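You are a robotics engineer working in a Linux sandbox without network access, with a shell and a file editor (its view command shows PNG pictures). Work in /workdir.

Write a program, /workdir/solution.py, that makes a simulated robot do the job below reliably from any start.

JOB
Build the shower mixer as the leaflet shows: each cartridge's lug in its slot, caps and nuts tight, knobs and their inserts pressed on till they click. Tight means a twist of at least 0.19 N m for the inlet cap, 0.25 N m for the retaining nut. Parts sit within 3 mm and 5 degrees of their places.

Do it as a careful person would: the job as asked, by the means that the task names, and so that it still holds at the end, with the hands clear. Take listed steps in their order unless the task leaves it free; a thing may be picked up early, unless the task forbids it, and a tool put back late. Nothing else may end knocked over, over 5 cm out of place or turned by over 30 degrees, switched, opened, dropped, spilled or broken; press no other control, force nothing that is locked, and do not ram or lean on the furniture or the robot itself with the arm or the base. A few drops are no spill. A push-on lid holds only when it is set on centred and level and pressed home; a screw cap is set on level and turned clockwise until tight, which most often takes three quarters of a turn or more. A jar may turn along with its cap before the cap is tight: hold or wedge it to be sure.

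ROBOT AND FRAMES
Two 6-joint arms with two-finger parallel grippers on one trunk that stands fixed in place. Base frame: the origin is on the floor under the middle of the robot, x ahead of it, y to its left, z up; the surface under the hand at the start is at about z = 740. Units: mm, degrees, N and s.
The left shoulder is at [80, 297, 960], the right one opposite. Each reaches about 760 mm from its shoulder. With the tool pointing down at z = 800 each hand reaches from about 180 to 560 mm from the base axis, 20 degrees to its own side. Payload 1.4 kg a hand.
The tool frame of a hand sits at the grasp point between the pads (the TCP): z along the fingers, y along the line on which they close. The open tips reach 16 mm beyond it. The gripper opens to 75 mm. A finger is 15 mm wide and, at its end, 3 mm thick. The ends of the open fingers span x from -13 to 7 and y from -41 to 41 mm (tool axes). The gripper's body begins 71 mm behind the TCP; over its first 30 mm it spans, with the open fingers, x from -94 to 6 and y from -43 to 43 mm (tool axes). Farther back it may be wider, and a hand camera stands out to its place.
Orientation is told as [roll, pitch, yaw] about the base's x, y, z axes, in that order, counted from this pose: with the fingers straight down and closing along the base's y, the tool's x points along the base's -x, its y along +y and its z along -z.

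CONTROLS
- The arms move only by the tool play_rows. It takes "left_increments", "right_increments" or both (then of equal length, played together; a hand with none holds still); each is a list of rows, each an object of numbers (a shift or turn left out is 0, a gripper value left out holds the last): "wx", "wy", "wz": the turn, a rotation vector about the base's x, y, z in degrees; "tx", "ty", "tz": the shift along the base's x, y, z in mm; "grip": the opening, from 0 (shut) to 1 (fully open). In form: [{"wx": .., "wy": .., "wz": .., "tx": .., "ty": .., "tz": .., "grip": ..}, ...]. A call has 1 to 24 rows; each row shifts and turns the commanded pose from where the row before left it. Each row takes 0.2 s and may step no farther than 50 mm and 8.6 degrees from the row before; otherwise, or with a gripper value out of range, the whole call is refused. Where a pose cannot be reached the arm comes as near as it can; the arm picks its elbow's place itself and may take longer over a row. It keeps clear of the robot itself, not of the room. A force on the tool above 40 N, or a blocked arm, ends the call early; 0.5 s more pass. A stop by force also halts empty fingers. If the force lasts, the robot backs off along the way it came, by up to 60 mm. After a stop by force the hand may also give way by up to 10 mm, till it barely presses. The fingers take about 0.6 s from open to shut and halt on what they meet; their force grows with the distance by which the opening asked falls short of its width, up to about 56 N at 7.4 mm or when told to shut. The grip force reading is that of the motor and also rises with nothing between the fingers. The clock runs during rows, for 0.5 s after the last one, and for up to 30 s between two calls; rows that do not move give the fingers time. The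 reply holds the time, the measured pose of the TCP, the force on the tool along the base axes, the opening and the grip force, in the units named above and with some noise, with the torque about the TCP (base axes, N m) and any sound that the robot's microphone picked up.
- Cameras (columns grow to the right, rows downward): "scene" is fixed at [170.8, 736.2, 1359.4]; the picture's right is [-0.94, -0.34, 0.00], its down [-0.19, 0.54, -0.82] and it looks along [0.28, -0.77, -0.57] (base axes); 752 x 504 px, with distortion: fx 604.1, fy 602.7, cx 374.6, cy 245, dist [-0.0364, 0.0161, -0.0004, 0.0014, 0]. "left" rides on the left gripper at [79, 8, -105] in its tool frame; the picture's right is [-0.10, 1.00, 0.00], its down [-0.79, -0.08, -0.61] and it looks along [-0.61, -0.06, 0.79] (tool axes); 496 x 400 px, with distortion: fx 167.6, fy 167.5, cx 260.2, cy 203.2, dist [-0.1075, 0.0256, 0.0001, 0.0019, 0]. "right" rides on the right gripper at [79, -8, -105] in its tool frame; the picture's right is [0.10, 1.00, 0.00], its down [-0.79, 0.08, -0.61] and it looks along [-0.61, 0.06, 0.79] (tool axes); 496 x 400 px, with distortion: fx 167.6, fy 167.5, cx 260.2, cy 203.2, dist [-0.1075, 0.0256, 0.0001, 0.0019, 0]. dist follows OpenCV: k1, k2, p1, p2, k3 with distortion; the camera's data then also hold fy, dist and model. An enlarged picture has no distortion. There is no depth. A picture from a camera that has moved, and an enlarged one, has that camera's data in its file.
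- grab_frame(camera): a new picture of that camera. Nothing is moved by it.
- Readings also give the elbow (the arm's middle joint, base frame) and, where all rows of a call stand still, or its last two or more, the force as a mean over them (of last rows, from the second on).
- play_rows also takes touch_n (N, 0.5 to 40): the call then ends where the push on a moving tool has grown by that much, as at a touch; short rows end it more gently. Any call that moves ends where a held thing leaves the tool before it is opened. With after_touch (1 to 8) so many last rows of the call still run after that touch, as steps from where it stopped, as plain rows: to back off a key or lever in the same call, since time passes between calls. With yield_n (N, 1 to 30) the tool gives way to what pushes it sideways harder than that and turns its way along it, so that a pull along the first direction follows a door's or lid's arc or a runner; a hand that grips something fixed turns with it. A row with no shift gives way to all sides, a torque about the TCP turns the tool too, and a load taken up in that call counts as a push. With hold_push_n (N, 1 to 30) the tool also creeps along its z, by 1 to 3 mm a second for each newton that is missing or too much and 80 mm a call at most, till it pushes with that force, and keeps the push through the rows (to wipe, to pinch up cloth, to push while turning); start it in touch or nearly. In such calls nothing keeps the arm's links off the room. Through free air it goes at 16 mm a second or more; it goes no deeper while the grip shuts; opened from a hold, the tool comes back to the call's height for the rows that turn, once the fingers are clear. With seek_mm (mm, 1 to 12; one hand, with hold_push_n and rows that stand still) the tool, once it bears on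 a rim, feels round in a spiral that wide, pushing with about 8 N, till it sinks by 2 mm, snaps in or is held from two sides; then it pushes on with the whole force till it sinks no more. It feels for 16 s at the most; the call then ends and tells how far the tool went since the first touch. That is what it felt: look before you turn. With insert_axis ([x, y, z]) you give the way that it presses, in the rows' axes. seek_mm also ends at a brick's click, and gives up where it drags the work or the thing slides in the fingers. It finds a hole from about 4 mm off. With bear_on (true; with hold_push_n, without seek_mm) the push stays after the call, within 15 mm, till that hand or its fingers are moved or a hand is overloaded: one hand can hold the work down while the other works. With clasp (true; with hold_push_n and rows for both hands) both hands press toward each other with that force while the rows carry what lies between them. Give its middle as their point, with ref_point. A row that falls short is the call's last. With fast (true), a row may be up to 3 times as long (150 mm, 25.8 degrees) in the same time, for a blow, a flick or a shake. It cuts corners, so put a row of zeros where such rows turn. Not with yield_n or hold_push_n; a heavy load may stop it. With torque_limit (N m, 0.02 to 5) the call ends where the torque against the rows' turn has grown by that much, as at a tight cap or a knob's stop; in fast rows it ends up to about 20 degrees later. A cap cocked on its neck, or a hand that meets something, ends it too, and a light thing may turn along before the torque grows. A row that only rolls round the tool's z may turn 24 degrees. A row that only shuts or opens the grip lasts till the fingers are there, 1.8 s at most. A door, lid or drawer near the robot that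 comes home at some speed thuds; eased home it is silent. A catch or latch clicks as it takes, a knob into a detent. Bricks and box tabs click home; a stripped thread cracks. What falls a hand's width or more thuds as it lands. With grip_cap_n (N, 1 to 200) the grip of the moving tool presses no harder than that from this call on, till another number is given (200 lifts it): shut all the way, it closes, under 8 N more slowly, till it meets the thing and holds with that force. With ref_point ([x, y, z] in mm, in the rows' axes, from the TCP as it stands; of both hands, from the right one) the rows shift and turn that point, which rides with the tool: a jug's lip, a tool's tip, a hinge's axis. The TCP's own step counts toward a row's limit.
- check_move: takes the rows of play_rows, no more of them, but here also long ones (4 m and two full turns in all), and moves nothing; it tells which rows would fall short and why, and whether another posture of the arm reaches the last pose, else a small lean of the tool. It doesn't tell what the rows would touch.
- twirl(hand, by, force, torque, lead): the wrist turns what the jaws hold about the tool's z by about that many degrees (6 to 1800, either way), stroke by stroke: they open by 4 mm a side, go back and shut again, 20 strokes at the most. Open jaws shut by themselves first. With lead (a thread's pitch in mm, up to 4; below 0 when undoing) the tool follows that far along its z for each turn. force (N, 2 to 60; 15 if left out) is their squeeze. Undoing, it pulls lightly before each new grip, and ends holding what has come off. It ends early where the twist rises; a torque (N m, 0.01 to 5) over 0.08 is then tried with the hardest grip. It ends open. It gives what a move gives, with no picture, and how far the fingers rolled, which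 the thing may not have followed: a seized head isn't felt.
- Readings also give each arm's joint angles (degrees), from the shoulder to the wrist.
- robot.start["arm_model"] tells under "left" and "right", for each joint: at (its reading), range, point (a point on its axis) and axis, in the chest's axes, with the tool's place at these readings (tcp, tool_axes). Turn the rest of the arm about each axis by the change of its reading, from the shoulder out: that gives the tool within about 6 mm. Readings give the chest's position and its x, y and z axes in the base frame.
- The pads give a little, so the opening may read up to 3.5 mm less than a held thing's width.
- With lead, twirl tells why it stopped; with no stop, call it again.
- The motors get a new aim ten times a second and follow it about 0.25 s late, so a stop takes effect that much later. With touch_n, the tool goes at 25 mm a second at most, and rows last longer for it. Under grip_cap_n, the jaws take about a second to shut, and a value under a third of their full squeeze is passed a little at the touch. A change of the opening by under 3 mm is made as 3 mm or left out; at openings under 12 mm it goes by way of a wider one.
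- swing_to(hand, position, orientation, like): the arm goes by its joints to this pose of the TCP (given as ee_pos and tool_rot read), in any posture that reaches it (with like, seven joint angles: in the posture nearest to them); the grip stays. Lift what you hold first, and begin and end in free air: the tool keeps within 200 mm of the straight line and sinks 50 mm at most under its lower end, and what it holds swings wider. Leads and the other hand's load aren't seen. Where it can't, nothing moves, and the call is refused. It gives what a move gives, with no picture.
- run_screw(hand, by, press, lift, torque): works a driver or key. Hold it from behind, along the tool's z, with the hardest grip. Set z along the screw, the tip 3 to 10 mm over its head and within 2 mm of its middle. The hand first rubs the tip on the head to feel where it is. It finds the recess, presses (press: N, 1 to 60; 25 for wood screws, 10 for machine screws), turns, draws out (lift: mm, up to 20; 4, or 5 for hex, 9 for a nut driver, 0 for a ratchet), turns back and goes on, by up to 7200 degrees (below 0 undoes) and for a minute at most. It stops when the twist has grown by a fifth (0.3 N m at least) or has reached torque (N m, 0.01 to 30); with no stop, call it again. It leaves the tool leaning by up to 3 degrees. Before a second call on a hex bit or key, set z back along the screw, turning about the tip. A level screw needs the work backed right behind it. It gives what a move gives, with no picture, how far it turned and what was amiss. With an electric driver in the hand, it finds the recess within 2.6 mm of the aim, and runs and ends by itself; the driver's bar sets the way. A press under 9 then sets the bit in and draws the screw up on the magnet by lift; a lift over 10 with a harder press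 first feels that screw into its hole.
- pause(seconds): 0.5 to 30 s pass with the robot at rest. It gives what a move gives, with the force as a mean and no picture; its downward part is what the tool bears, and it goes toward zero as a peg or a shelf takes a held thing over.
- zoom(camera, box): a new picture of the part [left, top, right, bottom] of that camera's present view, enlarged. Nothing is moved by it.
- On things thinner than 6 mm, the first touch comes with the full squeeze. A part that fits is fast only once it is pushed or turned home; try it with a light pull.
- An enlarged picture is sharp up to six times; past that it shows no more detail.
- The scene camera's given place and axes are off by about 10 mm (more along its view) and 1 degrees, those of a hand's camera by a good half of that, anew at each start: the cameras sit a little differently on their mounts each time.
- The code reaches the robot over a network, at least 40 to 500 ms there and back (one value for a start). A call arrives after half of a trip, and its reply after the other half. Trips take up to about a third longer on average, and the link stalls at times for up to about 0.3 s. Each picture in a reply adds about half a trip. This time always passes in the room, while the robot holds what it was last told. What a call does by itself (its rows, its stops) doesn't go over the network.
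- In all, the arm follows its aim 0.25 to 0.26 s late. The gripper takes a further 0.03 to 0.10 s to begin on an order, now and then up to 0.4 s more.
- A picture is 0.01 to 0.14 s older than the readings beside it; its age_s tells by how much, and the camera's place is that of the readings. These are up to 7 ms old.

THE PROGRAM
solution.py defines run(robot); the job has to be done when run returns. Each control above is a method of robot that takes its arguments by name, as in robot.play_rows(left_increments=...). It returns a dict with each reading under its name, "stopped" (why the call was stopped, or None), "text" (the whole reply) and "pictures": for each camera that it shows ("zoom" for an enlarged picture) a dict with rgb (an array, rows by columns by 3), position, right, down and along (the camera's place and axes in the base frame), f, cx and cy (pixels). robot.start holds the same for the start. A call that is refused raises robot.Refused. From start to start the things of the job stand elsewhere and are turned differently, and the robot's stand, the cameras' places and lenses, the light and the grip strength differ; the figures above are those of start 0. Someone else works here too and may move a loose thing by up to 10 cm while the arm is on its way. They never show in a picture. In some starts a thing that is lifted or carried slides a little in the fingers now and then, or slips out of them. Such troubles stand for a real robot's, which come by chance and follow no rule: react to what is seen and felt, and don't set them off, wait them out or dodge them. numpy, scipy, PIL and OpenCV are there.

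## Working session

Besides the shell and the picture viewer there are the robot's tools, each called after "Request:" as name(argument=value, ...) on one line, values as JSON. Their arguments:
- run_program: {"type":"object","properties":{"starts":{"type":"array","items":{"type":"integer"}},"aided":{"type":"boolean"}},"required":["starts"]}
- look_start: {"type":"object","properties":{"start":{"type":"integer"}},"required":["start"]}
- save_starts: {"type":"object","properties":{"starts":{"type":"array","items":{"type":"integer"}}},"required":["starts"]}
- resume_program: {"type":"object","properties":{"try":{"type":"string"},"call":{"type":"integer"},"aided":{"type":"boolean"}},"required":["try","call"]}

Start 0 reads:
time_s: 0.0
left_ee_pos: [294.0, 263.1, 981.5]
left_tool_rot: [-0.3, -0.4, -0.1]
left_wrist_force: [0.3, 0.7, -1.0]
left_torque: [0.01, -0.01, -0.01]
left_width: 74.9
left_gripper_force: 0.1
left_joint angles: [7.4, 1.3, 0.0, 102.8, 75.4, 89.7, 7.3]
left_elbow: [86.0, 296.7, 1223.9]
right_ee_pos: [297.0, -405.9, 979.0]
right_tool_rot: [-0.4, 0.3, -0.2]
right_wrist_force: [-0.4, 0.3, 0.0]
right_torque: [-0.01, -0.03, -0.01]
right_width: 74.9
right_gripper_force: 0.1
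right_joint angles: [-20.4, 6.3, 0.0, 98.3, 75.6, 90.5, -20.2]
right_elbow: [106.0, -316.9, 1222.1]
chest position: [-0.0, 0.1, 960.0]
chest axes: [[1.0, 0.0, 0.0], [0.0, 1.0, 0.0], [0.0, 0.0, 1.0]]
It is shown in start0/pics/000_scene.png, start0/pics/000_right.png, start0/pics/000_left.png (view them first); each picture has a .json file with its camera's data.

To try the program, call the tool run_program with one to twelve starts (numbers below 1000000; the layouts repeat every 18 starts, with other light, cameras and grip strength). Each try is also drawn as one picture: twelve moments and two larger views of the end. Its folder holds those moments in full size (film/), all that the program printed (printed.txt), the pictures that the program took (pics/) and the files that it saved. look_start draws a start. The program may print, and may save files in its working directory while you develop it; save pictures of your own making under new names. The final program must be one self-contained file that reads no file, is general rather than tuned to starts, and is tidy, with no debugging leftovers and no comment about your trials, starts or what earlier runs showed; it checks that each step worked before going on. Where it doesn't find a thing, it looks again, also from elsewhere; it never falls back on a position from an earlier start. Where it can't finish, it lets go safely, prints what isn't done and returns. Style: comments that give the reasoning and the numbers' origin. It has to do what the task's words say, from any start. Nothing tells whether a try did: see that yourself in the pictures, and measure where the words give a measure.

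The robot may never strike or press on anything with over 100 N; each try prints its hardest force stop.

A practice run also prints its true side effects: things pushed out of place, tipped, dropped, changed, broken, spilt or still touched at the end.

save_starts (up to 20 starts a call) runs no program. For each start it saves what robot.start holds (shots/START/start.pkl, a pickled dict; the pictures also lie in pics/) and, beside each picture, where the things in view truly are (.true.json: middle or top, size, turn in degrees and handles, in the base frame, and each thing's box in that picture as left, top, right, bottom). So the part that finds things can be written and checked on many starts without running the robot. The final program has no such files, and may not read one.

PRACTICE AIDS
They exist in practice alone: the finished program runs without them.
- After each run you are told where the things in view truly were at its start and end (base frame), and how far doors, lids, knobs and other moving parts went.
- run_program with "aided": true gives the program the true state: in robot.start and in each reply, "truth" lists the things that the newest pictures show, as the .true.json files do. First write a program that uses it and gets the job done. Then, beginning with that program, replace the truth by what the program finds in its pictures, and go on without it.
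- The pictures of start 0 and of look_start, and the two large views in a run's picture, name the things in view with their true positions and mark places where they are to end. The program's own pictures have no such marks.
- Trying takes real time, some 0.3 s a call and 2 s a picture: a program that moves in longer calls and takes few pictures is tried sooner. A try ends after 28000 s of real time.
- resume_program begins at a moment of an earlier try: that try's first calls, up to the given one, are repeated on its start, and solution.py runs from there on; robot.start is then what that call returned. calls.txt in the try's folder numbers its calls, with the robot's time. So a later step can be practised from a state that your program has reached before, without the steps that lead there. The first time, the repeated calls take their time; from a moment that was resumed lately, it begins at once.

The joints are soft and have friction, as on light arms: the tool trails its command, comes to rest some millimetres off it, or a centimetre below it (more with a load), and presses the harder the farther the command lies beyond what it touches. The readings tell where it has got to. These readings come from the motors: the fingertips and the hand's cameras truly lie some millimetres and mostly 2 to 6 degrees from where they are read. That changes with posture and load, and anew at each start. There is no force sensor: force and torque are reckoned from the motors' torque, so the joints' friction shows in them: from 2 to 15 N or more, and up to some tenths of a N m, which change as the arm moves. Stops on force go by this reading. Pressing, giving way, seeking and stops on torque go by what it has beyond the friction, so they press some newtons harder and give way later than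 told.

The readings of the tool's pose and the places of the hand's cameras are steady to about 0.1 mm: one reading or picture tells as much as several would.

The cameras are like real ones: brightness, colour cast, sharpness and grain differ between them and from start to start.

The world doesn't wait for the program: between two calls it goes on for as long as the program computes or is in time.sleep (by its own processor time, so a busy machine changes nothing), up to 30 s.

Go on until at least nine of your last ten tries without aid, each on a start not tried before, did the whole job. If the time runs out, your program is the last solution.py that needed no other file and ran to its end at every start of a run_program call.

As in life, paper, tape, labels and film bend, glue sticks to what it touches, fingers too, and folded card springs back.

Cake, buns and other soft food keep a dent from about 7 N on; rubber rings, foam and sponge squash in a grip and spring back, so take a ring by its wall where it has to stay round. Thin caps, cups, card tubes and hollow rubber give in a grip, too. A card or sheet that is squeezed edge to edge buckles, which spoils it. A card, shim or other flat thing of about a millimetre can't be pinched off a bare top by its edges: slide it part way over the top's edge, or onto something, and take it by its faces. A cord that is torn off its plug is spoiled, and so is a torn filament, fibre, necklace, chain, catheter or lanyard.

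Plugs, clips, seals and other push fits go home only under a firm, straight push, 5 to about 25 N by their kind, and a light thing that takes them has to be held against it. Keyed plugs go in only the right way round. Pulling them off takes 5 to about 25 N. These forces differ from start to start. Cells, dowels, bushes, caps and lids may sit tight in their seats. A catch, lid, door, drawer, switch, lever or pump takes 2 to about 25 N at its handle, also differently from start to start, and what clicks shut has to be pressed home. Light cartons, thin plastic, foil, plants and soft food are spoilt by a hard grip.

```bash
cd /workdir; ls -laR . | head -60; nproc; free -g; python3 -c "import cv2, numpy, scipy, PIL; print(cv2.__version__, numpy.__version__, scipy.__version__, PIL.__version__)"; python3 --version
```

```text
.:
total 16
drwxr-xr-x  4 agent agent 4096 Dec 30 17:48 .
drwxr-xr-x 22 root  root  4096 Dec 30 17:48 ..
drwxr-xr-x  2 agent agent 4096 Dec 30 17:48 pics
drwxr-xr-x  3 agent agent 4096 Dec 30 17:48 start0

./pics:
total 8
drwxr-xr-x 2 agent agent 4096 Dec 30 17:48 .
drwxr-xr-x 4 agent agent 4096 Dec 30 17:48 ..

./start0:
total 12
drwxr-xr-x 3 agent agent 4096 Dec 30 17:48 .
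drwxr-xr-x 4 agent agent 4096 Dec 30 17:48 ..
drwxr-xr-x 2 agent agent 4096 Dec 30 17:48 pics

./start0/pics:
total 1128
drwxr-xr-x 2 agent agent   4096 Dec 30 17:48 .
drwxr-xr-x 3 agent agent   4096 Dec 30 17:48 ..
-rw-r--r-- 1 agent agent    276 Jan  1  1970 000_left.json
-rw-r--r-- 1 agent agent 329393 Jan  1  1970 000_left.png
-rw-r--r-- 1 agent agent    276 Jan  1  1970 000_right.json
-rw-r--r-- 1 agent agent 276001 Jan  1  1970 000_right.png
-rw-r--r-- 1 agent agent    276 Jan  1  1970 000_scene.json
-rw-r--r-- 1 agent agent 521579 Jan  1  1970 000_scene.png
2
               total        used        free      shared  buff/cache   available
Mem:               3           0           3           0           0           3
Swap:              0           0           0
4.12.0 2.3.5 1.16.1 12.3.0
Python 3.13.15
```

View /workdir/start0/pics/000_scene.png

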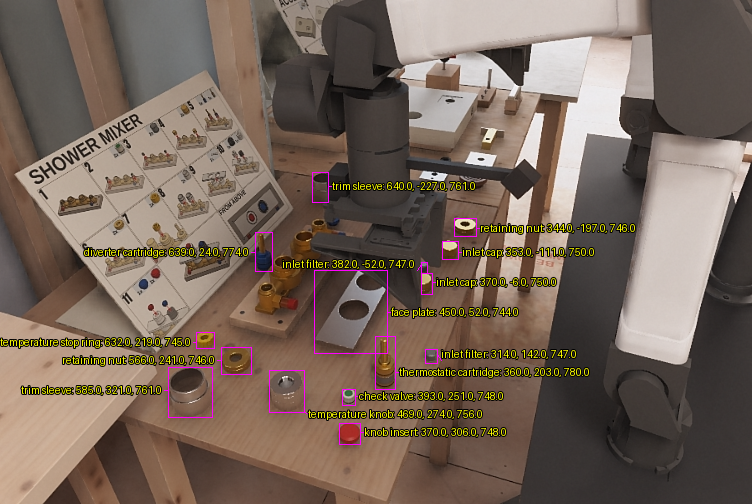

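View /workdir/start0/pics/000_right.png

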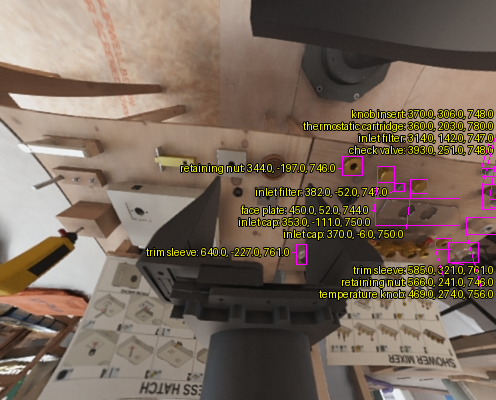

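View /workdir/start0/pics/000_left.png

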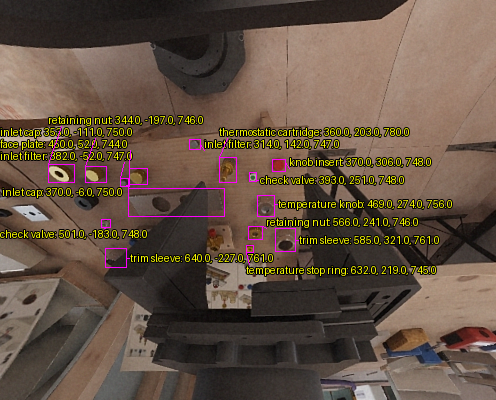

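Request:
save_starts(starts=[0,1,2,3,4,5,6,7,8,9,10,11,12,13,14,15,16,17])

```text
shots/0: start.pkl, pics/000_scene.true.json, pics/000_right.true.json, pics/000_left.true.json
shots/1: start.pkl, pics/000_scene.true.json, pics/000_right.true.json, pics/000_left.true.json
shots/2: start.pkl, pics/000_scene.true.json, pics/000_right.true.json, pics/000_left.true.json
shots/3: start.pkl, pics/000_scene.true.json, pics/000_right.true.json, pics/000_left.true.json
shots/4: start.pkl, pics/000_scene.true.json, pics/000_right.true.json, pics/000_left.true.json
shots/5: start.pkl, pics/000_scene.true.json, pics/000_right.true.json, pics/000_left.true.json
shots/6: start.pkl, pics/000_scene.true.json, pics/000_right.true.json, pics/000_left.true.json
shots/7: start.pkl, pics/000_scene.true.json, pics/000_right.true.json, pics/000_left.true.json
shots/8: start.pkl, pics/000_scene.true.json, pics/000_right.true.json, pics/000_left.true.json
shots/9: start.pkl, pics/000_scene.true.json, pics/000_right.true.json, pics/000_left.true.json
shots/10: start.pkl, pics/000_scene.true.json, pics/000_right.true.json, pics/000_left.true.json
shots/11: start.pkl, pics/000_scene.true.json, pics/000_right.true.json, pics/000_left.true.json
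shots/12: start.pkl, pics/000_scene.true.json, pics/000_right.true.json, pics/000_left.true.json
shots/13: start.pkl, pics/000_scene.true.json, pics/000_right.true.json, pics/000_left.true.json
shots/14: start.pkl, pics/000_scene.true.json, pics/000_right.true.json, pics/000_left.true.json
shots/15: start.pkl, pics/000_scene.true.json, pics/000_right.true.json, pics/000_left.true.json
shots/16: start.pkl, pics/000_scene.true.json, pics/000_right.true.json, pics/000_left.true.json
shots/17: start.pkl, pics/000_scene.true.json, pics/000_right.true.json, pics/000_left.true.json
```

```bash
cd /workdir; cat start0/pics/*.json; ls -R shots | head -40
```

```text
{"position": [214.1, 272.9, 1086.1], "right": [0.0992, 0.9951, -0.0054], "down": [0.7821, -0.0746, 0.6185], "along": [0.6152, -0.0656, -0.7857], "f": 167.6, "cx": 260.2, "cy": 203.2, "fy": 167.5, "dist": [-0.1075, 0.0256, 0.0001, 0.0019, 0], "model": "radial", "age_s": 0.028}{"position": [218.3, -412.4, 1083.7], "right": [-0.0946, 0.9955, -0.0072], "down": [0.7901, 0.0794, 0.6078], "along": [0.6056, 0.0518, -0.7941], "f": 167.6, "cx": 260.2, "cy": 203.2, "fy": 167.5, "dist": [-0.1075, 0.0256, 0.0001, 0.0019, 0], "model": "radial", "age_s": 0.025}{"position": [170.8, 736.2, 1359.4], "right": [-0.9413, -0.3374, 0.0], "down": [-0.1923, 0.5364, -0.8218], "along": [0.2773, -0.7736, -0.5698], "f": 604.1, "cx": 374.6, "cy": 245.0, "fy": 602.7, "dist": [-0.0364, 0.0161, -0.0004, 0.0014, 0], "model": "radial", "age_s": 0.027}shots:
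0
1
10
11
12
13
14
15
16
17
2
3
4
5
6
7
8
9

shots/0:
pics
start.pkl

shots/0/pics:
000_left.json
000_left.png
000_left.true.json
000_right.json
000_right.png
000_right.true.json
000_scene.json
000_scene.png
000_scene.true.json

shots/1:
pics
start.pkl

shots/1/pics:
```

```bash
cd /workdir; cat shots/0/pics/000_scene.true.json; echo; python3 -c "
import pickle
d=pickle.load(open('shots/0/start.pkl','rb'))
for k,v in d.items():
    if k=='pictures':
        for c,p in v.items(): print(c,{a:(b if a!='rgb' else b.shape) for a,b in p.items()})
    else: print(k,':',v)
"
```

```text
{"time_s": 0.0, "things": [{"name": "check valve", "centre": [393.0, 251.0, 748.0], "size": [16.0, 16.0, 15.0], "yaw": -77.0, "tilt": 0, "foot_top_z": [740.0, 755.0], "box": [342, 389, 355, 405]}, {"name": "inlet filter", "centre": [314.0, 142.0, 747.0], "size": [16.0, 16.0, 14.0], "yaw": 10.0, "tilt": 0, "foot_top_z": [740.0, 754.0], "box": [425, 349, 437, 363]}, {"name": "check valve", "centre": [501.0, -183.0, 748.0], "size": [16.0, 16.0, 15.0], "yaw": 107.0, "tilt": 0, "foot_top_z": [740.0, 755.0]}, {"name": "inlet filter", "centre": [382.0, -52.0, 747.0], "size": [16.0, 16.0, 14.0], "yaw": -11.0, "tilt": 0, "foot_top_z": [740.0, 754.0], "box": [421, 262, 427, 273]}, {"name": "thermostatic cartridge", "centre": [360.0, 203.0, 780.0], "size": [26.0, 29.0, 80.0], "yaw": -5.0, "tilt": 0, "foot_top_z": [740.0, 820.0], "box": [375, 336, 395, 389]}, {"name": "trim sleeve", "centre": [585.0, 321.0, 761.0], "size": [47.0, 47.0, 42.0], "yaw": -146.0, "tilt": 0, "foot_top_z": [740.0, 782.0], "box": [168, 367, 212, 417]}, {"name": "diverter cartridge", "centre": [639.0, 24.0, 774.0], "size": [26.0, 29.0, 68.0], "yaw": 0.0, "tilt": 0, "foot_top_z": [740.0, 808.0], "box": [255, 232, 272, 271]}, {"name":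 "trim sleeve", "centre": [640.0, -227.0, 761.0], "size": [47.0, 47.0, 42.0], "yaw": -32.0, "tilt": 0, "foot_top_z": [740.0, 782.0], "box": [312, 172, 328, 202]}, {"name": "temperature stop ring", "centre": [632.0, 219.0, 745.0], "size": [23.0, 23.0, 11.0], "yaw": 90.0, "tilt": 0, "foot_top_z": [740.0, 751.0], "box": [196, 332, 214, 348]}, {"name": "face plate", "centre": [450.0, 52.0, 744.0], "size": [232.0, 60.0, 9.0], "yaw": 90.0, "tilt": 0, "foot_top_z": [740.0, 749.0], "box": [314, 270, 387, 353]}, {"name": "inlet cap", "centre": [353.0, -111.0, 750.0], "size": [30.0, 30.0, 20.0], "yaw": -145.0, "tilt": 0, "foot_top_z": [740.0, 760.0], "box": [442, 241, 458, 259]}, {"name": "inlet cap", "centre": [370.0, -6.0, 750.0], "size": [30.0, 30.0, 20.0], "yaw": -165.0, "tilt": 0, "foot_top_z": [740.0, 760.0], "box": [421, 273, 432, 294]}, {"name": "retaining nut", "centre": [566.0, 241.0, 746.0], "size": [38.0, 38.0, 13.0], "yaw": -91.0, "tilt": 0, "foot_top_z": [740.0, 753.0], "box": [221, 347, 251, 374]}, {"name": "temperature knob", "centre": [469.0, 274.0, 756.0], "size": [42.0, 42.0, 32.0], "yaw": 125.0, "tilt": 0, "foot_top_z": [740.0, 772.0], "box": [269, 370, 304, 412]}, {"name": "knob insert", "centre": [370.0, 306.0, 748.0], "size": [26.0, 26.0, 16.0], "yaw": 172.0, "tilt": 0, "foot_top_z": [740.0, 756.0], "box": [339, 423, 360, 444]}, {"name": "retaining nut", "centre": [344.0, -197.0, 746.0], "size": [38.0, 38.0, 13.0], "yaw": 71.0, "tilt": 0, "foot_top_z": [740.0, 753.0], "box": [454, 218, 476, 236]}]}
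stopped : None
text : time_s: 0.0
left_ee_pos: [294.0, 263.1, 981.5]
left_tool_rot: [-0.3, -0.4, -0.1]
left_wrist_force: [0.3, 0.7, -1.0]
left_torque: [0.01, -0.01, -0.01]
left_width: 74.9
left_gripper_force: 0.1
left_joint angles: [7.4, 1.3, 0.0, 102.8, 75.4, 89.7, 7.3]
left_elbow: [86.0, 296.7, 1223.9]
right_ee_pos: [297.0, -405.9, 979.0]
right_tool_rot: [-0.4, 0.3, -0.2]
right_wrist_force: [-0.4, 0.3, 0.0]
right_torque: [-0.01, -0.03, -0.01]
right_width: 74.9
right_gripper_force: 0.1
right_joint angles: [-20.4, 6.3, 0.0, 98.3, 75.6, 90.5, -20.2]
right_elbow: [106.0, -316.9, 1222.1]
chest position: [-0.0, 0.1, 960.0]
chest axes: [[1.0, 0.0, 0.0], [0.0, 1.0, 0.0], [0.0, 0.0, 1.0]]
time_s : 0.0
left_ee_pos : [294.0, 263.1, 981.5]
left_tool_rot : [-0.3, -0.4, -0.1]
left_wrist_force : [0.3, 0.7, -1.0]
left_torque : [0.01, -0.01, -0.01]
left_width : 74.9
left_gripper_force : 0.1
left_joint angles : [7.4, 1.3, 0.0, 102.8, 75.4, 89.7, 7.3]
left_elbow : [86.0, 296.7, 1223.9]
right_ee_pos : [297.0, -405.9, 979.0]
right_tool_rot : [-0.4, 0.3, -0.2]
right_wrist_force : [-0.4, 0.3, 0.0]
right_torque : [-0.01, -0.03, -0.01]
right_width : 74.9
right_gripper_force : 0.1
right_joint angles : [-20.4, 6.3, 0.0, 98.3, 75.6, 90.5, -20.2]
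right_elbow : [106.0, -316.9, 1222.1]
chest position : [-0.0, 0.1, 960.0]
chest axes : [[1.0, 0.0, 0.0], [0.0, 1.0, 0.0], [0.0, 0.0, 1.0]]
scene {'position': array([ 170.8,  736.2, 1359.4]), 'right': array([-0.9413, -0.3374,  0.    ]), 'down': array([-0.1923,  0.5364, -0.8218]), 'along': array([ 0.2773, -0.7736, -0.5698]), 'f': 604.1, 'cx': 374.6, 'cy': 245.0, 'fy': 602.7, 'dist': array([-0.0364,  0.0161, -0.0004,  0.0014,  0.    ]), 'model': 'radial', 'age_s': 0.027, 'rgb': (504, 752, 3)}
right {'position': array([ 218.3, -412.4, 1083.7]), 'right': array([-0.0946,  0.9955, -0.0072]), 'down': array([0.7901, 0.0794, 0.6078]), 'along': array([ 0.6056,  0.0518, -0.7941]), 'f': 167.6, 'cx': 260.2, 'cy': 203.2, 'fy': 167.5, 'dist': array([-1.075e-01,  2.560e-02,  1.000e-04,  1.900e-03,  0.000e+00]), 'model': 'radial', 'age_s': 0.025, 'rgb': (400, 496, 3)}
left {'position': array([ 214.1,  272.9, 1086.1]), 'right': array([ 0.0992,  0.9951, -0.0054]), 'down': array([ 0.7821, -0.0746,  0.6185]), 'along': array([ 0.6152, -0.0656, -0.7857]), 'f': 167.6, 'cx': 260.2, 'cy': 203.2, 'fy': 167.5, 'dist': array([-1.075e-01,  2.560e-02,  1.000e-04,  1.900e-03,  0.000e+00]), 'model': 'radial', 'age_s': 0.028, 'rgb': (400, 496, 3)}
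arm_model : {'left': {'at': [7.41, 1.34, 0.0, 102.81, 75.38, 89.71, 7.27], 'range': [[-148.0, 173.0], [-88.0, 118.0], [0.0, 0.0], [2.0, 175.0], [-88.0, 88.0], [2.0, 178.0], [-118.0, 118.0]], 'point': [[60.0, 300.0, -40.9], [79.8, 297.4, 0.0], [79.8, 297.4, 0.0], [85.9, 296.6, 263.9], [336.1, 264.1, 262.2], [375.8, 258.9, 188.6], [336.9, 263.8, 152.9]], 'axis': [[0.0, 0.0, -1.0], [0.1289, 0.9917, 0.0], [0.0, 0.0, 0.0], [0.1289, 0.9917, 0.0], [0.1289, 0.9917, 0.0], [0.9916, -0.1289, 0.0083], [-0.0076, 0.006, 1.0]], 'slides': [False, False, False, False, False, False, False], 'tcp': [293.9, 263.1, 21.6], 'tool_axes': [[-1.0, 0.0024, -0.0076], [0.0024, 1.0, -0.006], [0.0076, -0.006, -1.0]]}, 'right': {'at': [-20.39, 6.25, 0.0, 98.27, 75.6, 90.51, -20.18], 'range': [[-148.0, 173.0], [-88.0, 118.0], [0.0, 0.0], [2.0, 175.0], [-88.0, 88.0], [2.0, 178.0], [-118.0, 118.0]], 'point': [[60.0, -300.0, -40.9], [78.8, -306.9, 0.0], [78.8, -306.9, 0.0], [105.7, -317.0, 262.4], [342.1, -404.8, 259.1], [379.0, -418.6, 185.0], [341.8, -405.1, 149.8]], 'axis': [[0.0, 0.0, 1.0], [0.3484, 0.9373, 0.0], [0.0, 0.0, 0.0], [0.3484, 0.9373, 0.0], [0.3484, 0.9373, 0.0], [-0.9373, 0.3484, 0.0021], [-0.0051, -0.0076, -1.0]], 'slides': [False, False, False, False, False, False, False], 'tcp': [297.1, -405.9, 19.0], 'tool_axes': [[-1.0, 0.0037, 0.0051], [0.0037, 1.0, -0.0076], [-0.0051, -0.0076, -1.0]]}}
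```

View /workdir/shots/0/pics/000_scene.png

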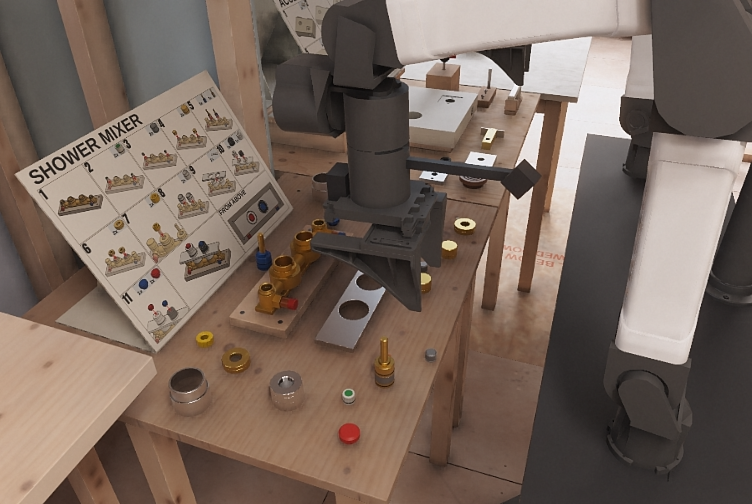

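```bash
cd /workdir; cat > solution.py <<'EOF'
def run(robot):
    for box in ([0,60,300,360],[10,140,135,265],[80,110,205,235],[150,65,275,190],[70,200,195,325],[130,150,255,275],[180,130,305,255],[90,240,215,365],[160,190,285,315],[220,210,345,335]):
        r = robot.zoom(camera="scene", box=box)
        p = r["pictures"]["zoom"]
        print(box, p["rgb"].shape, {k:v for k,v in p.items() if k!='rgb'}, r["time_s"] if "time_s" in r else None, list(r.keys()))
    print(r["text"])
    print([a for a in dir(robot) if not a.startswith('_')])
EOF
```

```text
(no output)
```

Request:
run_program(starts=[0], aided=true)

```text
start 0: the program ran to its end; ended at 1 s after 10 calls; force stops 0; side effects: none; picture: runs/002_start0/film.png
truly, at the start (base frame, mm): check valve middle [393.0, 251.0, 748.0], turned -77.0 degrees; inlet filter middle [314.0, 142.0, 747.0], turned 10.0 degrees; check valve middle [501.0, -183.0, 748.0], turned 107.0 degrees; inlet filter middle [382.0, -52.0, 747.0], turned -11.0 degrees; thermostatic cartridge middle [360.0, 203.0, 780.0], turned -5.0 degrees; trim sleeve middle [585.0, 321.0, 761.0], turned -146.0 degrees; diverter cartridge middle [639.0, 24.0, 774.0], turned 0.0 degrees; trim sleeve middle [640.0, -227.0, 761.0], turned -32.0 degrees; temperature stop ring middle [632.0, 219.0, 745.0], turned 90.0 degrees; face plate middle [450.0, 52.0, 744.0], turned 90.0 degrees; inlet cap middle [353.0, -111.0, 750.0], turned -145.0 degrees; inlet cap middle [370.0, -6.0, 750.0], turned -165.0 degrees; retaining nut middle [566.0, 241.0, 746.0], turned -91.0 degrees; temperature knob middle [469.0, 274.0, 756.0], turned 125.0 degrees; knob insert middle [370.0, 306.0, 748.0], turned 172.0 degrees; retaining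 nut middle [344.0, -197.0, 746.0], turned 71.0 degrees
truly, at the end (base frame, mm): check valve middle [393.0, 251.0, 748.0], turned -77.0 degrees; inlet filter middle [314.0, 142.0, 747.0], turned 10.0 degrees; check valve middle [501.0, -183.0, 748.0], turned 107.0 degrees; inlet filter middle [382.0, -52.0, 747.0], turned -11.0 degrees; thermostatic cartridge middle [360.0, 203.0, 780.0], turned -5.0 degrees; trim sleeve middle [585.0, 321.0, 761.0], turned -146.0 degrees; diverter cartridge middle [639.0, 24.0, 774.0], turned 0.0 degrees; trim sleeve middle [640.0, -227.0, 761.0], turned -32.0 degrees; temperature stop ring middle [632.0, 219.0, 745.0], turned 90.0 degrees; face plate middle [450.0, 52.0, 744.0], turned 90.0 degrees; inlet cap middle [353.0, -111.0, 750.0], turned -145.0 degrees; inlet cap middle [370.0, -6.0, 750.0], turned -165.0 degrees; retaining nut middle [566.0, 241.0, 746.0], turned -91.0 degrees; temperature knob middle [469.0, 274.0, 756.0], turned 125.0 degrees; knob insert middle [370.0, 306.0, 748.0], turned 172.0 degrees; retaining nut middle [344.0, -197.0, 746.0], turned 71.0 degrees
  ]), 'down': array([-0.1923,  0.5364, -0.8218]), 'along': array([ 0.2773, -0.7736, -0.5698]), 'f': 2400.3, 'cx': 1024.5, 'cy': 722.6, 'age_s': 0.03} None ['stopped', 'text', '3.97 times; it has an f, cx and cy of its own', 'truth', 'pictures']
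[70, 200, 195, 325] (503, 752, 3) {'position': array([ 170.8,  736.2, 1359.4]), 'right': array([-0.9413, -0.3374,  0.    ]), 'down': array([-0.1923,  0.5364, -0.8218]), 'along': array([ 0.2773, -0.7736, -0.5698]), 'f': 2403.5, 'cx': 1347.4, 'cy': 180.7, 'age_s': 0.05} None ['stopped', 'text', '3.98 times; it has an f, cx and cy of its own', 'truth', 'pictures']
[130, 150, 255, 275] (503, 752, 3) {'position': array([ 170.8,  736.2, 1359.4]), 'right': array([-0.9413, -0.3374,  0.    ]), 'down': array([-0.1923,  0.5364, -0.8218]), 'along': array([ 0.2773, -0.7736, -0.5698]), 'f': 2409.9, 'cx': 1107.0, 'cy': 382.3, 'age_s': 0.033} None ['stopped', 'text', '3.99 times; it has an f, cx and cy of its own', 'truth', 'pictures']
[180, 130, 305, 255] (503, 752, 3) {'position': array([ 170.8,  736.2, 1359.4]), 'right': array([-0.9413, -0.3374,  0.    ]), 'down': array([-0.1923,  0.5364, -0.8218]), 'along': array([ 0.2773, -0.7736, -0.5698]), 'f': 2414.8, 'cx': 906.5, 'cy': 463.1, 'age_s': 0.05} None ['stopped', 'text', '4.00 times; it has an f, cx and cy of its own', 'truth', 'pictures']
[90, 240, 215, 365] (503, 752, 3) {'position': array([ 170.8,  736.2, 1359.4]), 'right': array([-0.9413, -0.3374,  0.    ]), 'down': array([-0.1923,  0.5364, -0.8218]), 'along': array([ 0.2773, -0.7736, -0.5698]), 'f': 2401.9, 'cx': 1266.3, 'cy': 19.9, 'age_s': 0.046} None ['stopped', 'text', '3.98 times; it has an f, cx and cy of its own', 'truth', 'pictures']
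[160, 190, 285, 315] (503, 752, 3) {'position': array([ 170.8,  736.2, 1359.4]), 'right': array([-0.9413, -0.3374,  0.    ]), 'down': array([-0.1923,  0.5364, -0.8218]), 'along': array([ 0.2773, -0.7736, -0.5698]), 'f': 2413.2, 'cx': 986.6, 'cy': 221.3, 'age_s': 0.053} None ['stopped', 'text', '3.99 times; it has an f, cx and cy of its own', 'truth', 'pictures']
[220, 210, 345, 335] (503, 752, 3) {'position': array([ 170.8,  736.2, 1359.4]), 'right': array([-0.9413, -0.3374,  0.    ]), 'down': array([-0.1923,  0.5364, -0.8218]), 'along': array([ 0.2773, -0.7736, -0.5698]), 'f': 2419.5, 'cx': 746.2, 'cy': 140.7, 'age_s': 0.049} None ['stopped', 'text', '4.01 times; it has an f, cx and cy of its own', 'truth', 'pictures']
4.01 times; it has an f, cx and cy of its own
['Refused', 'start']
```

```bash
cd /workdir; ls -R runs/002_start0 | head -80; cat runs/002_start0/printed.txt | head -5; cat runs/002_start0/calls.txt
```

```text
runs/002_start0:
calls.txt
film
film.png
pics
printed.txt
solution.py

runs/002_start0/film:
00_0s.png
01_0s.png
02_0s.png
03_0s.png
04_0s.png
05_0s.png
06_1s.png
07_1s.png
08_1s.png
09_1s.png
10_1s.png
11_1s.png

runs/002_start0/pics:
000_left.json
000_left.png
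000_right.json
000_right.png
000_scene.json
000_scene.png
001_zoom.json
001_zoom.png
002_zoom.json
002_zoom.png
003_zoom.json
003_zoom.png
004_zoom.json
004_zoom.png
005_zoom.json
005_zoom.png
006_zoom.json
006_zoom.png
007_zoom.json
007_zoom.png
008_zoom.json
008_zoom.png
009_zoom.json
009_zoom.png
010_zoom.json
010_zoom.png
[0, 60, 300, 360] (503, 752, 3) {'position': array([ 170.8,  736.2, 1359.4]), 'right': array([-0.9413, -0.3374,  0.    ]), 'down': array([-0.1923,  0.5364, -0.8218]), 'along': array([ 0.2773, -0.7736, -0.5698]), 'f': 996.2, 'cx': 652.6, 'cy': 310.3, 'age_s': 0.031} None ['stopped', 'text', '1.65 times; it has an f, cx and cy of its own', 'truth', 'pictures']
[10, 140, 135, 265] (503, 752, 3) {'position': array([ 170.8,  736.2, 1359.4]), 'right': array([-0.9413, -0.3374,  0.    ]), 'down': array([-0.1923,  0.5364, -0.8218]), 'along': array([ 0.2773, -0.7736, -0.5698]), 'f': 2395.6, 'cx': 1569.5, 'cy': 422.6, 'age_s': 0.027} None ['stopped', 'text', '3.97 times; it has an f, cx and cy of its own', 'truth', 'pictures']
[80, 110, 205, 235] (503, 752, 3) {'position': array([ 170.8,  736.2, 1359.4]), 'right': array([-0.9413, -0.3374,  0.    ]), 'down': array([-0.1923,  0.5364, -0.8218]), 'along': array([ 0.2773, -0.7736, -0.5698]), 'f': 2401.9, 'cx': 1307.0, 'cy': 543.3, 'age_s': 0.024} None ['stopped', 'text', '3.98 times; it has an f, cx and cy of its own', 'truth', 'pictures']
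[150, 65, 275, 190] (503, 752, 3) {'position': array([ 170.8,  736.2, 1359.4]), 'right': array([-0.9413, -0.3374,  0.    ]), 'down': array([-0.1923,  0.5364, -0.8218]), 'along': array([ 0.2773, -0.7736, -0.5698]), 'f': 2400.3, 'cx': 1024.5, 'cy': 722.6, 'age_s': 0.03} None ['stopped', 'text', '3.97 times; it has an f, cx and cy of its own', 'truth', 'pictures']
[70, 200, 195, 325] (503, 752, 3) {'position': array([ 170.8,  736.2, 1359.4]), 'right': array([-0.9413, -0.3374,  0.    ]), 'down': array([-0.1923,  0.5364, -0.8218]), 'along': array([ 0.2773, -0.7736, -0.5698]), 'f': 2403.5, 'cx': 1347.4, 'cy': 180.7, 'age_s': 0.05} None ['stopped', 'text', '3.98 times; it has an f, cx and cy of its own', 'truth', 'pictures']
1 0.1 s zoom
2 0.2 s zoom
3 0.3 s zoom
4 0.5 s zoom
5 0.6 s zoom
6 0.7 s zoom
7 0.9 s zoom
8 1.0 s zoom
9 1.2 s zoom
10 1.3 s zoom
```

View /workdir/runs/002_start0/pics/001_zoom.png

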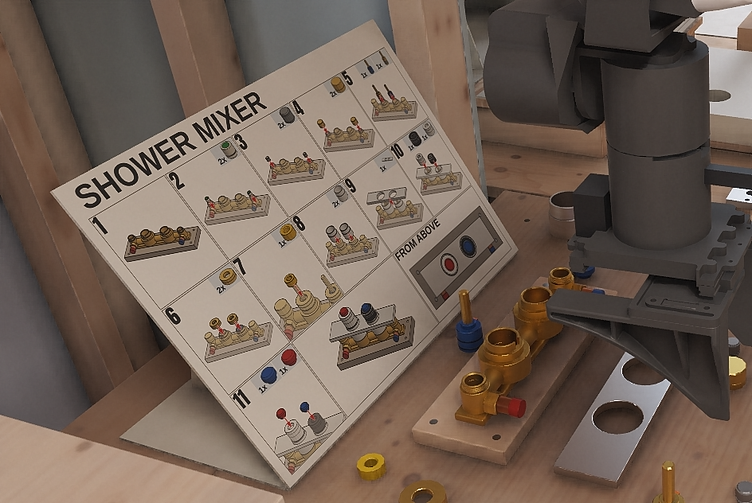

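View /workdir/runs/002_start0/pics/002_zoom.png

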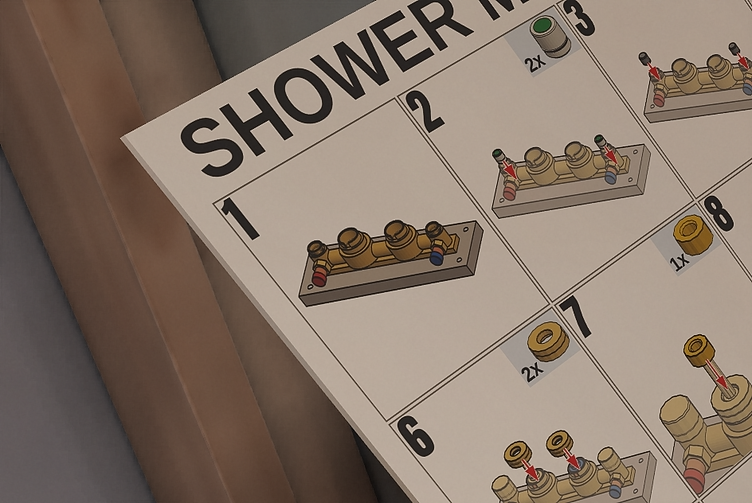

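View /workdir/runs/002_start0/pics/004_zoom.png

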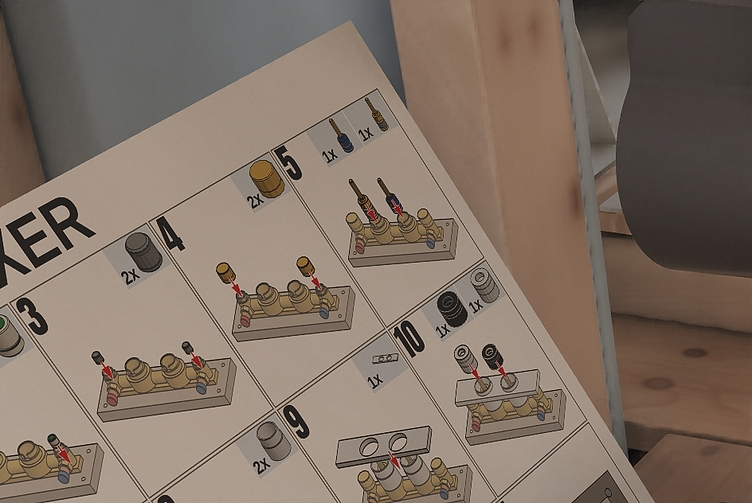

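View /workdir/runs/002_start0/pics/009_zoom.png

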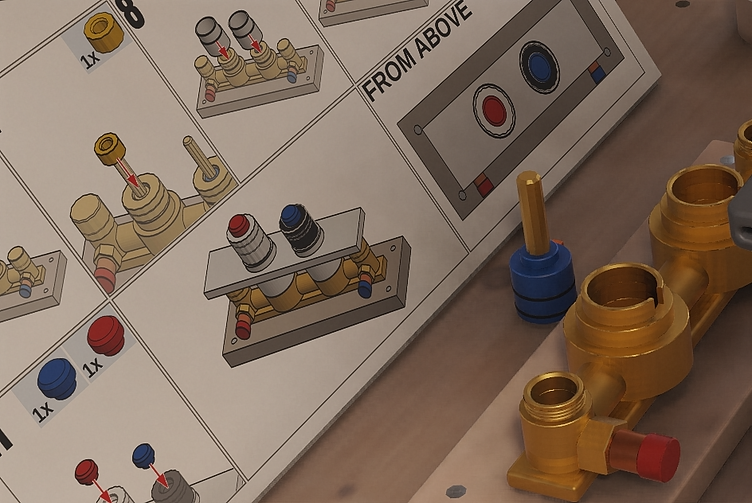

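View /workdir/runs/002_start0/film.png

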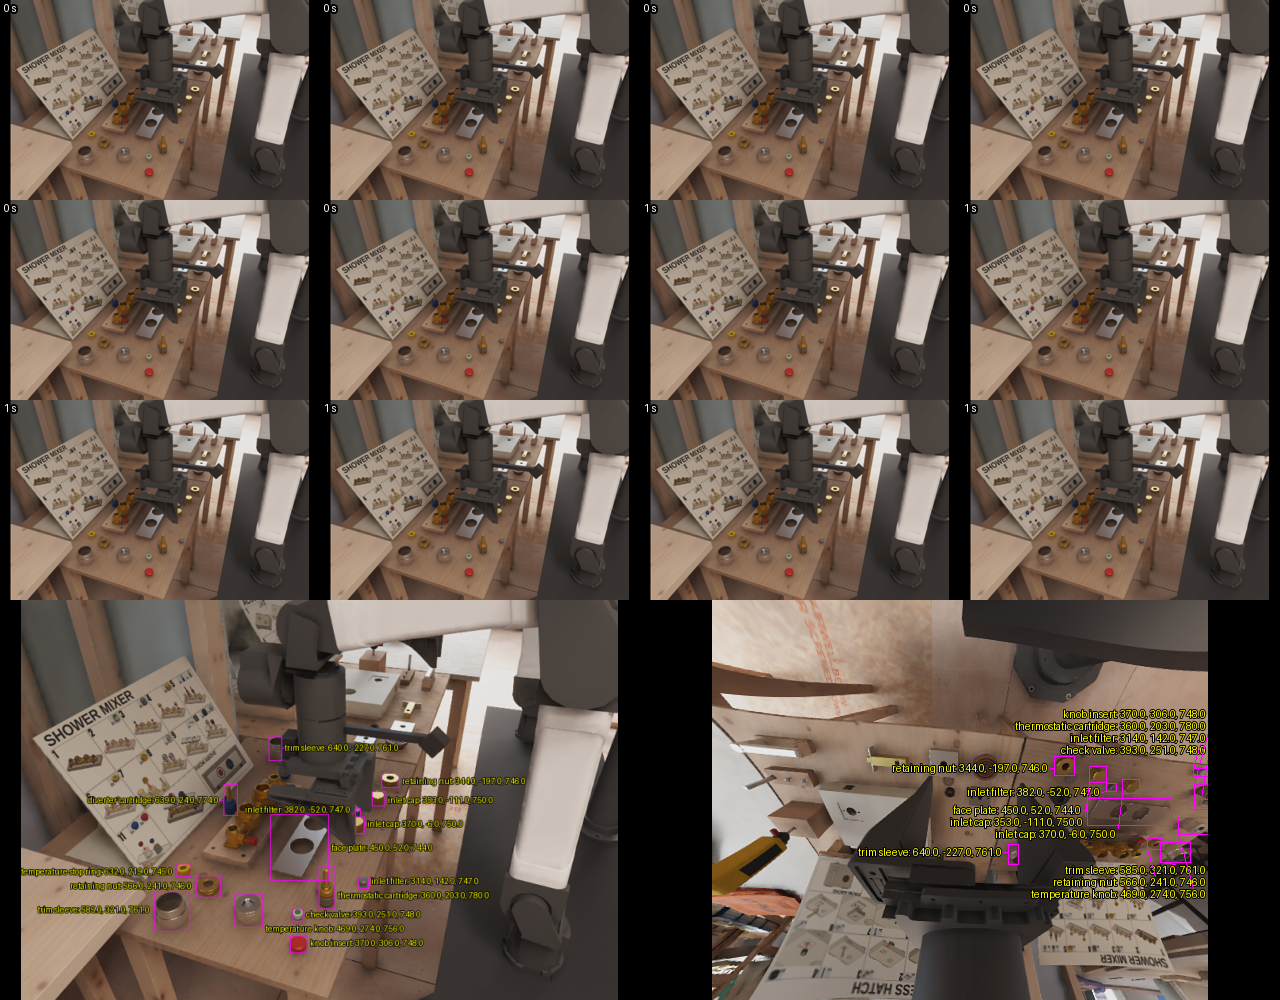

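```bash
cd /workdir; mkdir -p tmp; python3 -c "
import cv2, numpy as np, json, pickle
for k,rng in enumerate([range(0,6),range(6,12),range(12,18)]):
    ims=[cv2.resize(cv2.imread(f'shots/{i}/pics/000_scene.png'),(752,504)) for i in rng]
    m=np.vstack([np.hstack(ims[j:j+2]) for j in range(0,6,2)])
    cv2.imwrite(f'tmp/m{k}.png',m)
for i in range(18):
    d=pickle.load(open(f'shots/{i}/start.pkl','rb'))
    t=json.load(open(f'shots/{i}/pics/000_scene.true.json'))['things']
    s=d['pictures']['scene']
    print(i,len(t),d['left_ee_pos'],d['right_ee_pos'],d['chest position'],s['position'],s['along'],s['f'],s['rgb'].shape,d['pictures']['left']['f'],d['pictures']['left']['rgb'].shape)
"
```

```text
0 16 [294.0, 263.1, 981.5] [297.0, -405.9, 979.0] [-0.0, 0.1, 960.0] [ 170.8  736.2 1359.4] [ 0.2773 -0.7736 -0.5698] 604.1 (504, 752, 3) 167.6 (400, 496, 3)
1 16 [248.3, 480.3, 980.7] [310.5, -123.6, 982.6] [0.1, 0.0, 960.0] [ -10.5 -738.2 1077.2] [ 0.4495  0.8635 -0.2287] 661.9 (504, 752, 3) 167.6 (400, 496, 3)
2 16 [270.9, 192.7, 1022.2] [290.6, -417.4, 979.5] [-0.2, 0.1, 959.9] [ 232.6  829.9 1101.9] [ 0.2016 -0.9358 -0.2892] 597.9 (504, 752, 3) 167.6 (400, 496, 3)
3 16 [335.2, 204.3, 981.8] [288.0, -425.4, 1005.5] [-0.2, -0.0, 959.9] [ 216.7  650.6 1384.4] [ 0.3524 -0.6935 -0.6285] 594.0 (504, 752, 3) 167.6 (400, 496, 3)
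4 16 [332.5, 211.2, 982.7] [254.6, -94.8, 1023.4] [0.1, -0.0, 959.8] [ 186.8 -739.  1139.4] [ 0.3031  0.888  -0.3459] 573.2 (504, 752, 3) 167.6 (400, 496, 3)
5 16 [254.3, 473.7, 980.5] [271.6, -449.9, 980.1] [-0.2, -0.2, 960.0] [ 154.8  540.8 1647.1] [ 0.2974 -0.4377 -0.8485] 482.4 (504, 752, 3) 167.6 (400, 496, 3)
6 16 [299.7, 257.1, 981.6] [268.4, -44.1, 982.9] [0.1, -0.0, 960.2] [ 223.8  707.  1487.3] [ 0.1993 -0.6564 -0.7276] 594.4 (504, 752, 3) 167.6 (400, 496, 3)
7 16 [327.8, 220.5, 982.1] [285.9, -430.5, 979.2] [-0.1, -0.1, 960.0] [ 184.  -157.5 1859. ] [ 0.2435  0.2167 -0.9454] 556.1 (504, 752, 3) 167.6 (400, 496, 3)
8 16 [296.1, 157.2, 982.5] [265.7, -66.2, 982.2] [-0.0, 0.0, 960.1] [ 149.7  600.8 1552. ] [ 0.3537 -0.5439 -0.761 ] 640.8 (504, 752, 3) 167.6 (400, 496, 3)
9 16 [285.6, 176.1, 1002.9] [287.2, -426.8, 979.0] [0.0, 0.2, 960.1] [  96.8  777.3 1247. ] [ 0.2805 -0.8649 -0.4162] 661.7 (504, 752, 3) 167.6 (400, 496, 3)
10 16 [277.5, 442.0, 980.2] [290.4, -164.0, 1014.3] [0.0, -0.0, 959.9] [  90.3 -257.6 1820.6] [ 0.2932  0.2302 -0.9279] 661.9 (504, 752, 3) 167.6 (400, 496, 3)
11 16 [306.1, 247.7, 1023.3] [269.9, -35.6, 982.8] [0.1, 0.1, 959.9] [ 129.3 -603.8 1378. ] [ 0.247   0.7524 -0.6107] 597.2 (504, 752, 3) 167.6 (400, 496, 3)
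12 16 [263.0, 72.6, 981.7] [301.0, -141.7, 982.0] [-0.0, 0.0, 959.9] [  62.9 -841.  1380.7] [ 0.4192  0.7011 -0.5769] 568.8 (504, 752, 3) 167.6 (400, 496, 3)
13 16 [313.1, 242.3, 981.5] [295.5, -410.1, 978.3] [-0.0, 0.1, 960.1] [ 107.6 -513.9 1701.2] [ 0.2385  0.4918 -0.8374] 575.7 (504, 752, 3) 167.6 (400, 496, 3)
14 16 [298.0, 148.3, 1002.7] [316.4, -102.9, 983.1] [0.0, 0.0, 959.9] [ -30.4 -733.4 1425.3] [ 0.3616  0.6978 -0.6183] 588.9 (504, 752, 3) 167.6 (400, 496, 3)
15 16 [294.5, 261.2, 981.3] [273.6, -7.9, 982.8] [0.3, -0.1, 959.9] [  92.  1007.3 1617.3] [ 0.2813 -0.7291 -0.6239] 661.9 (504, 752, 3) 167.6 (400, 496, 3)
16 16 [299.5, 147.8, 982.1] [267.3, -51.3, 982.9] [0.1, 0.1, 960.1] [  72.2  760.6 1122.3] [ 0.3311 -0.8965 -0.2945] 637.5 (504, 752, 3) 167.6 (400, 496, 3)
17 16 [313.5, 238.8, 1030.4] [293.6, -409.8, 980.3] [-0.1, 0.2, 960.0] [  53.7  -52.6 1780.3] [ 0.3438 -0.0302 -0.9386] 624.5 (504, 752, 3) 167.6 (400, 496, 3)
```

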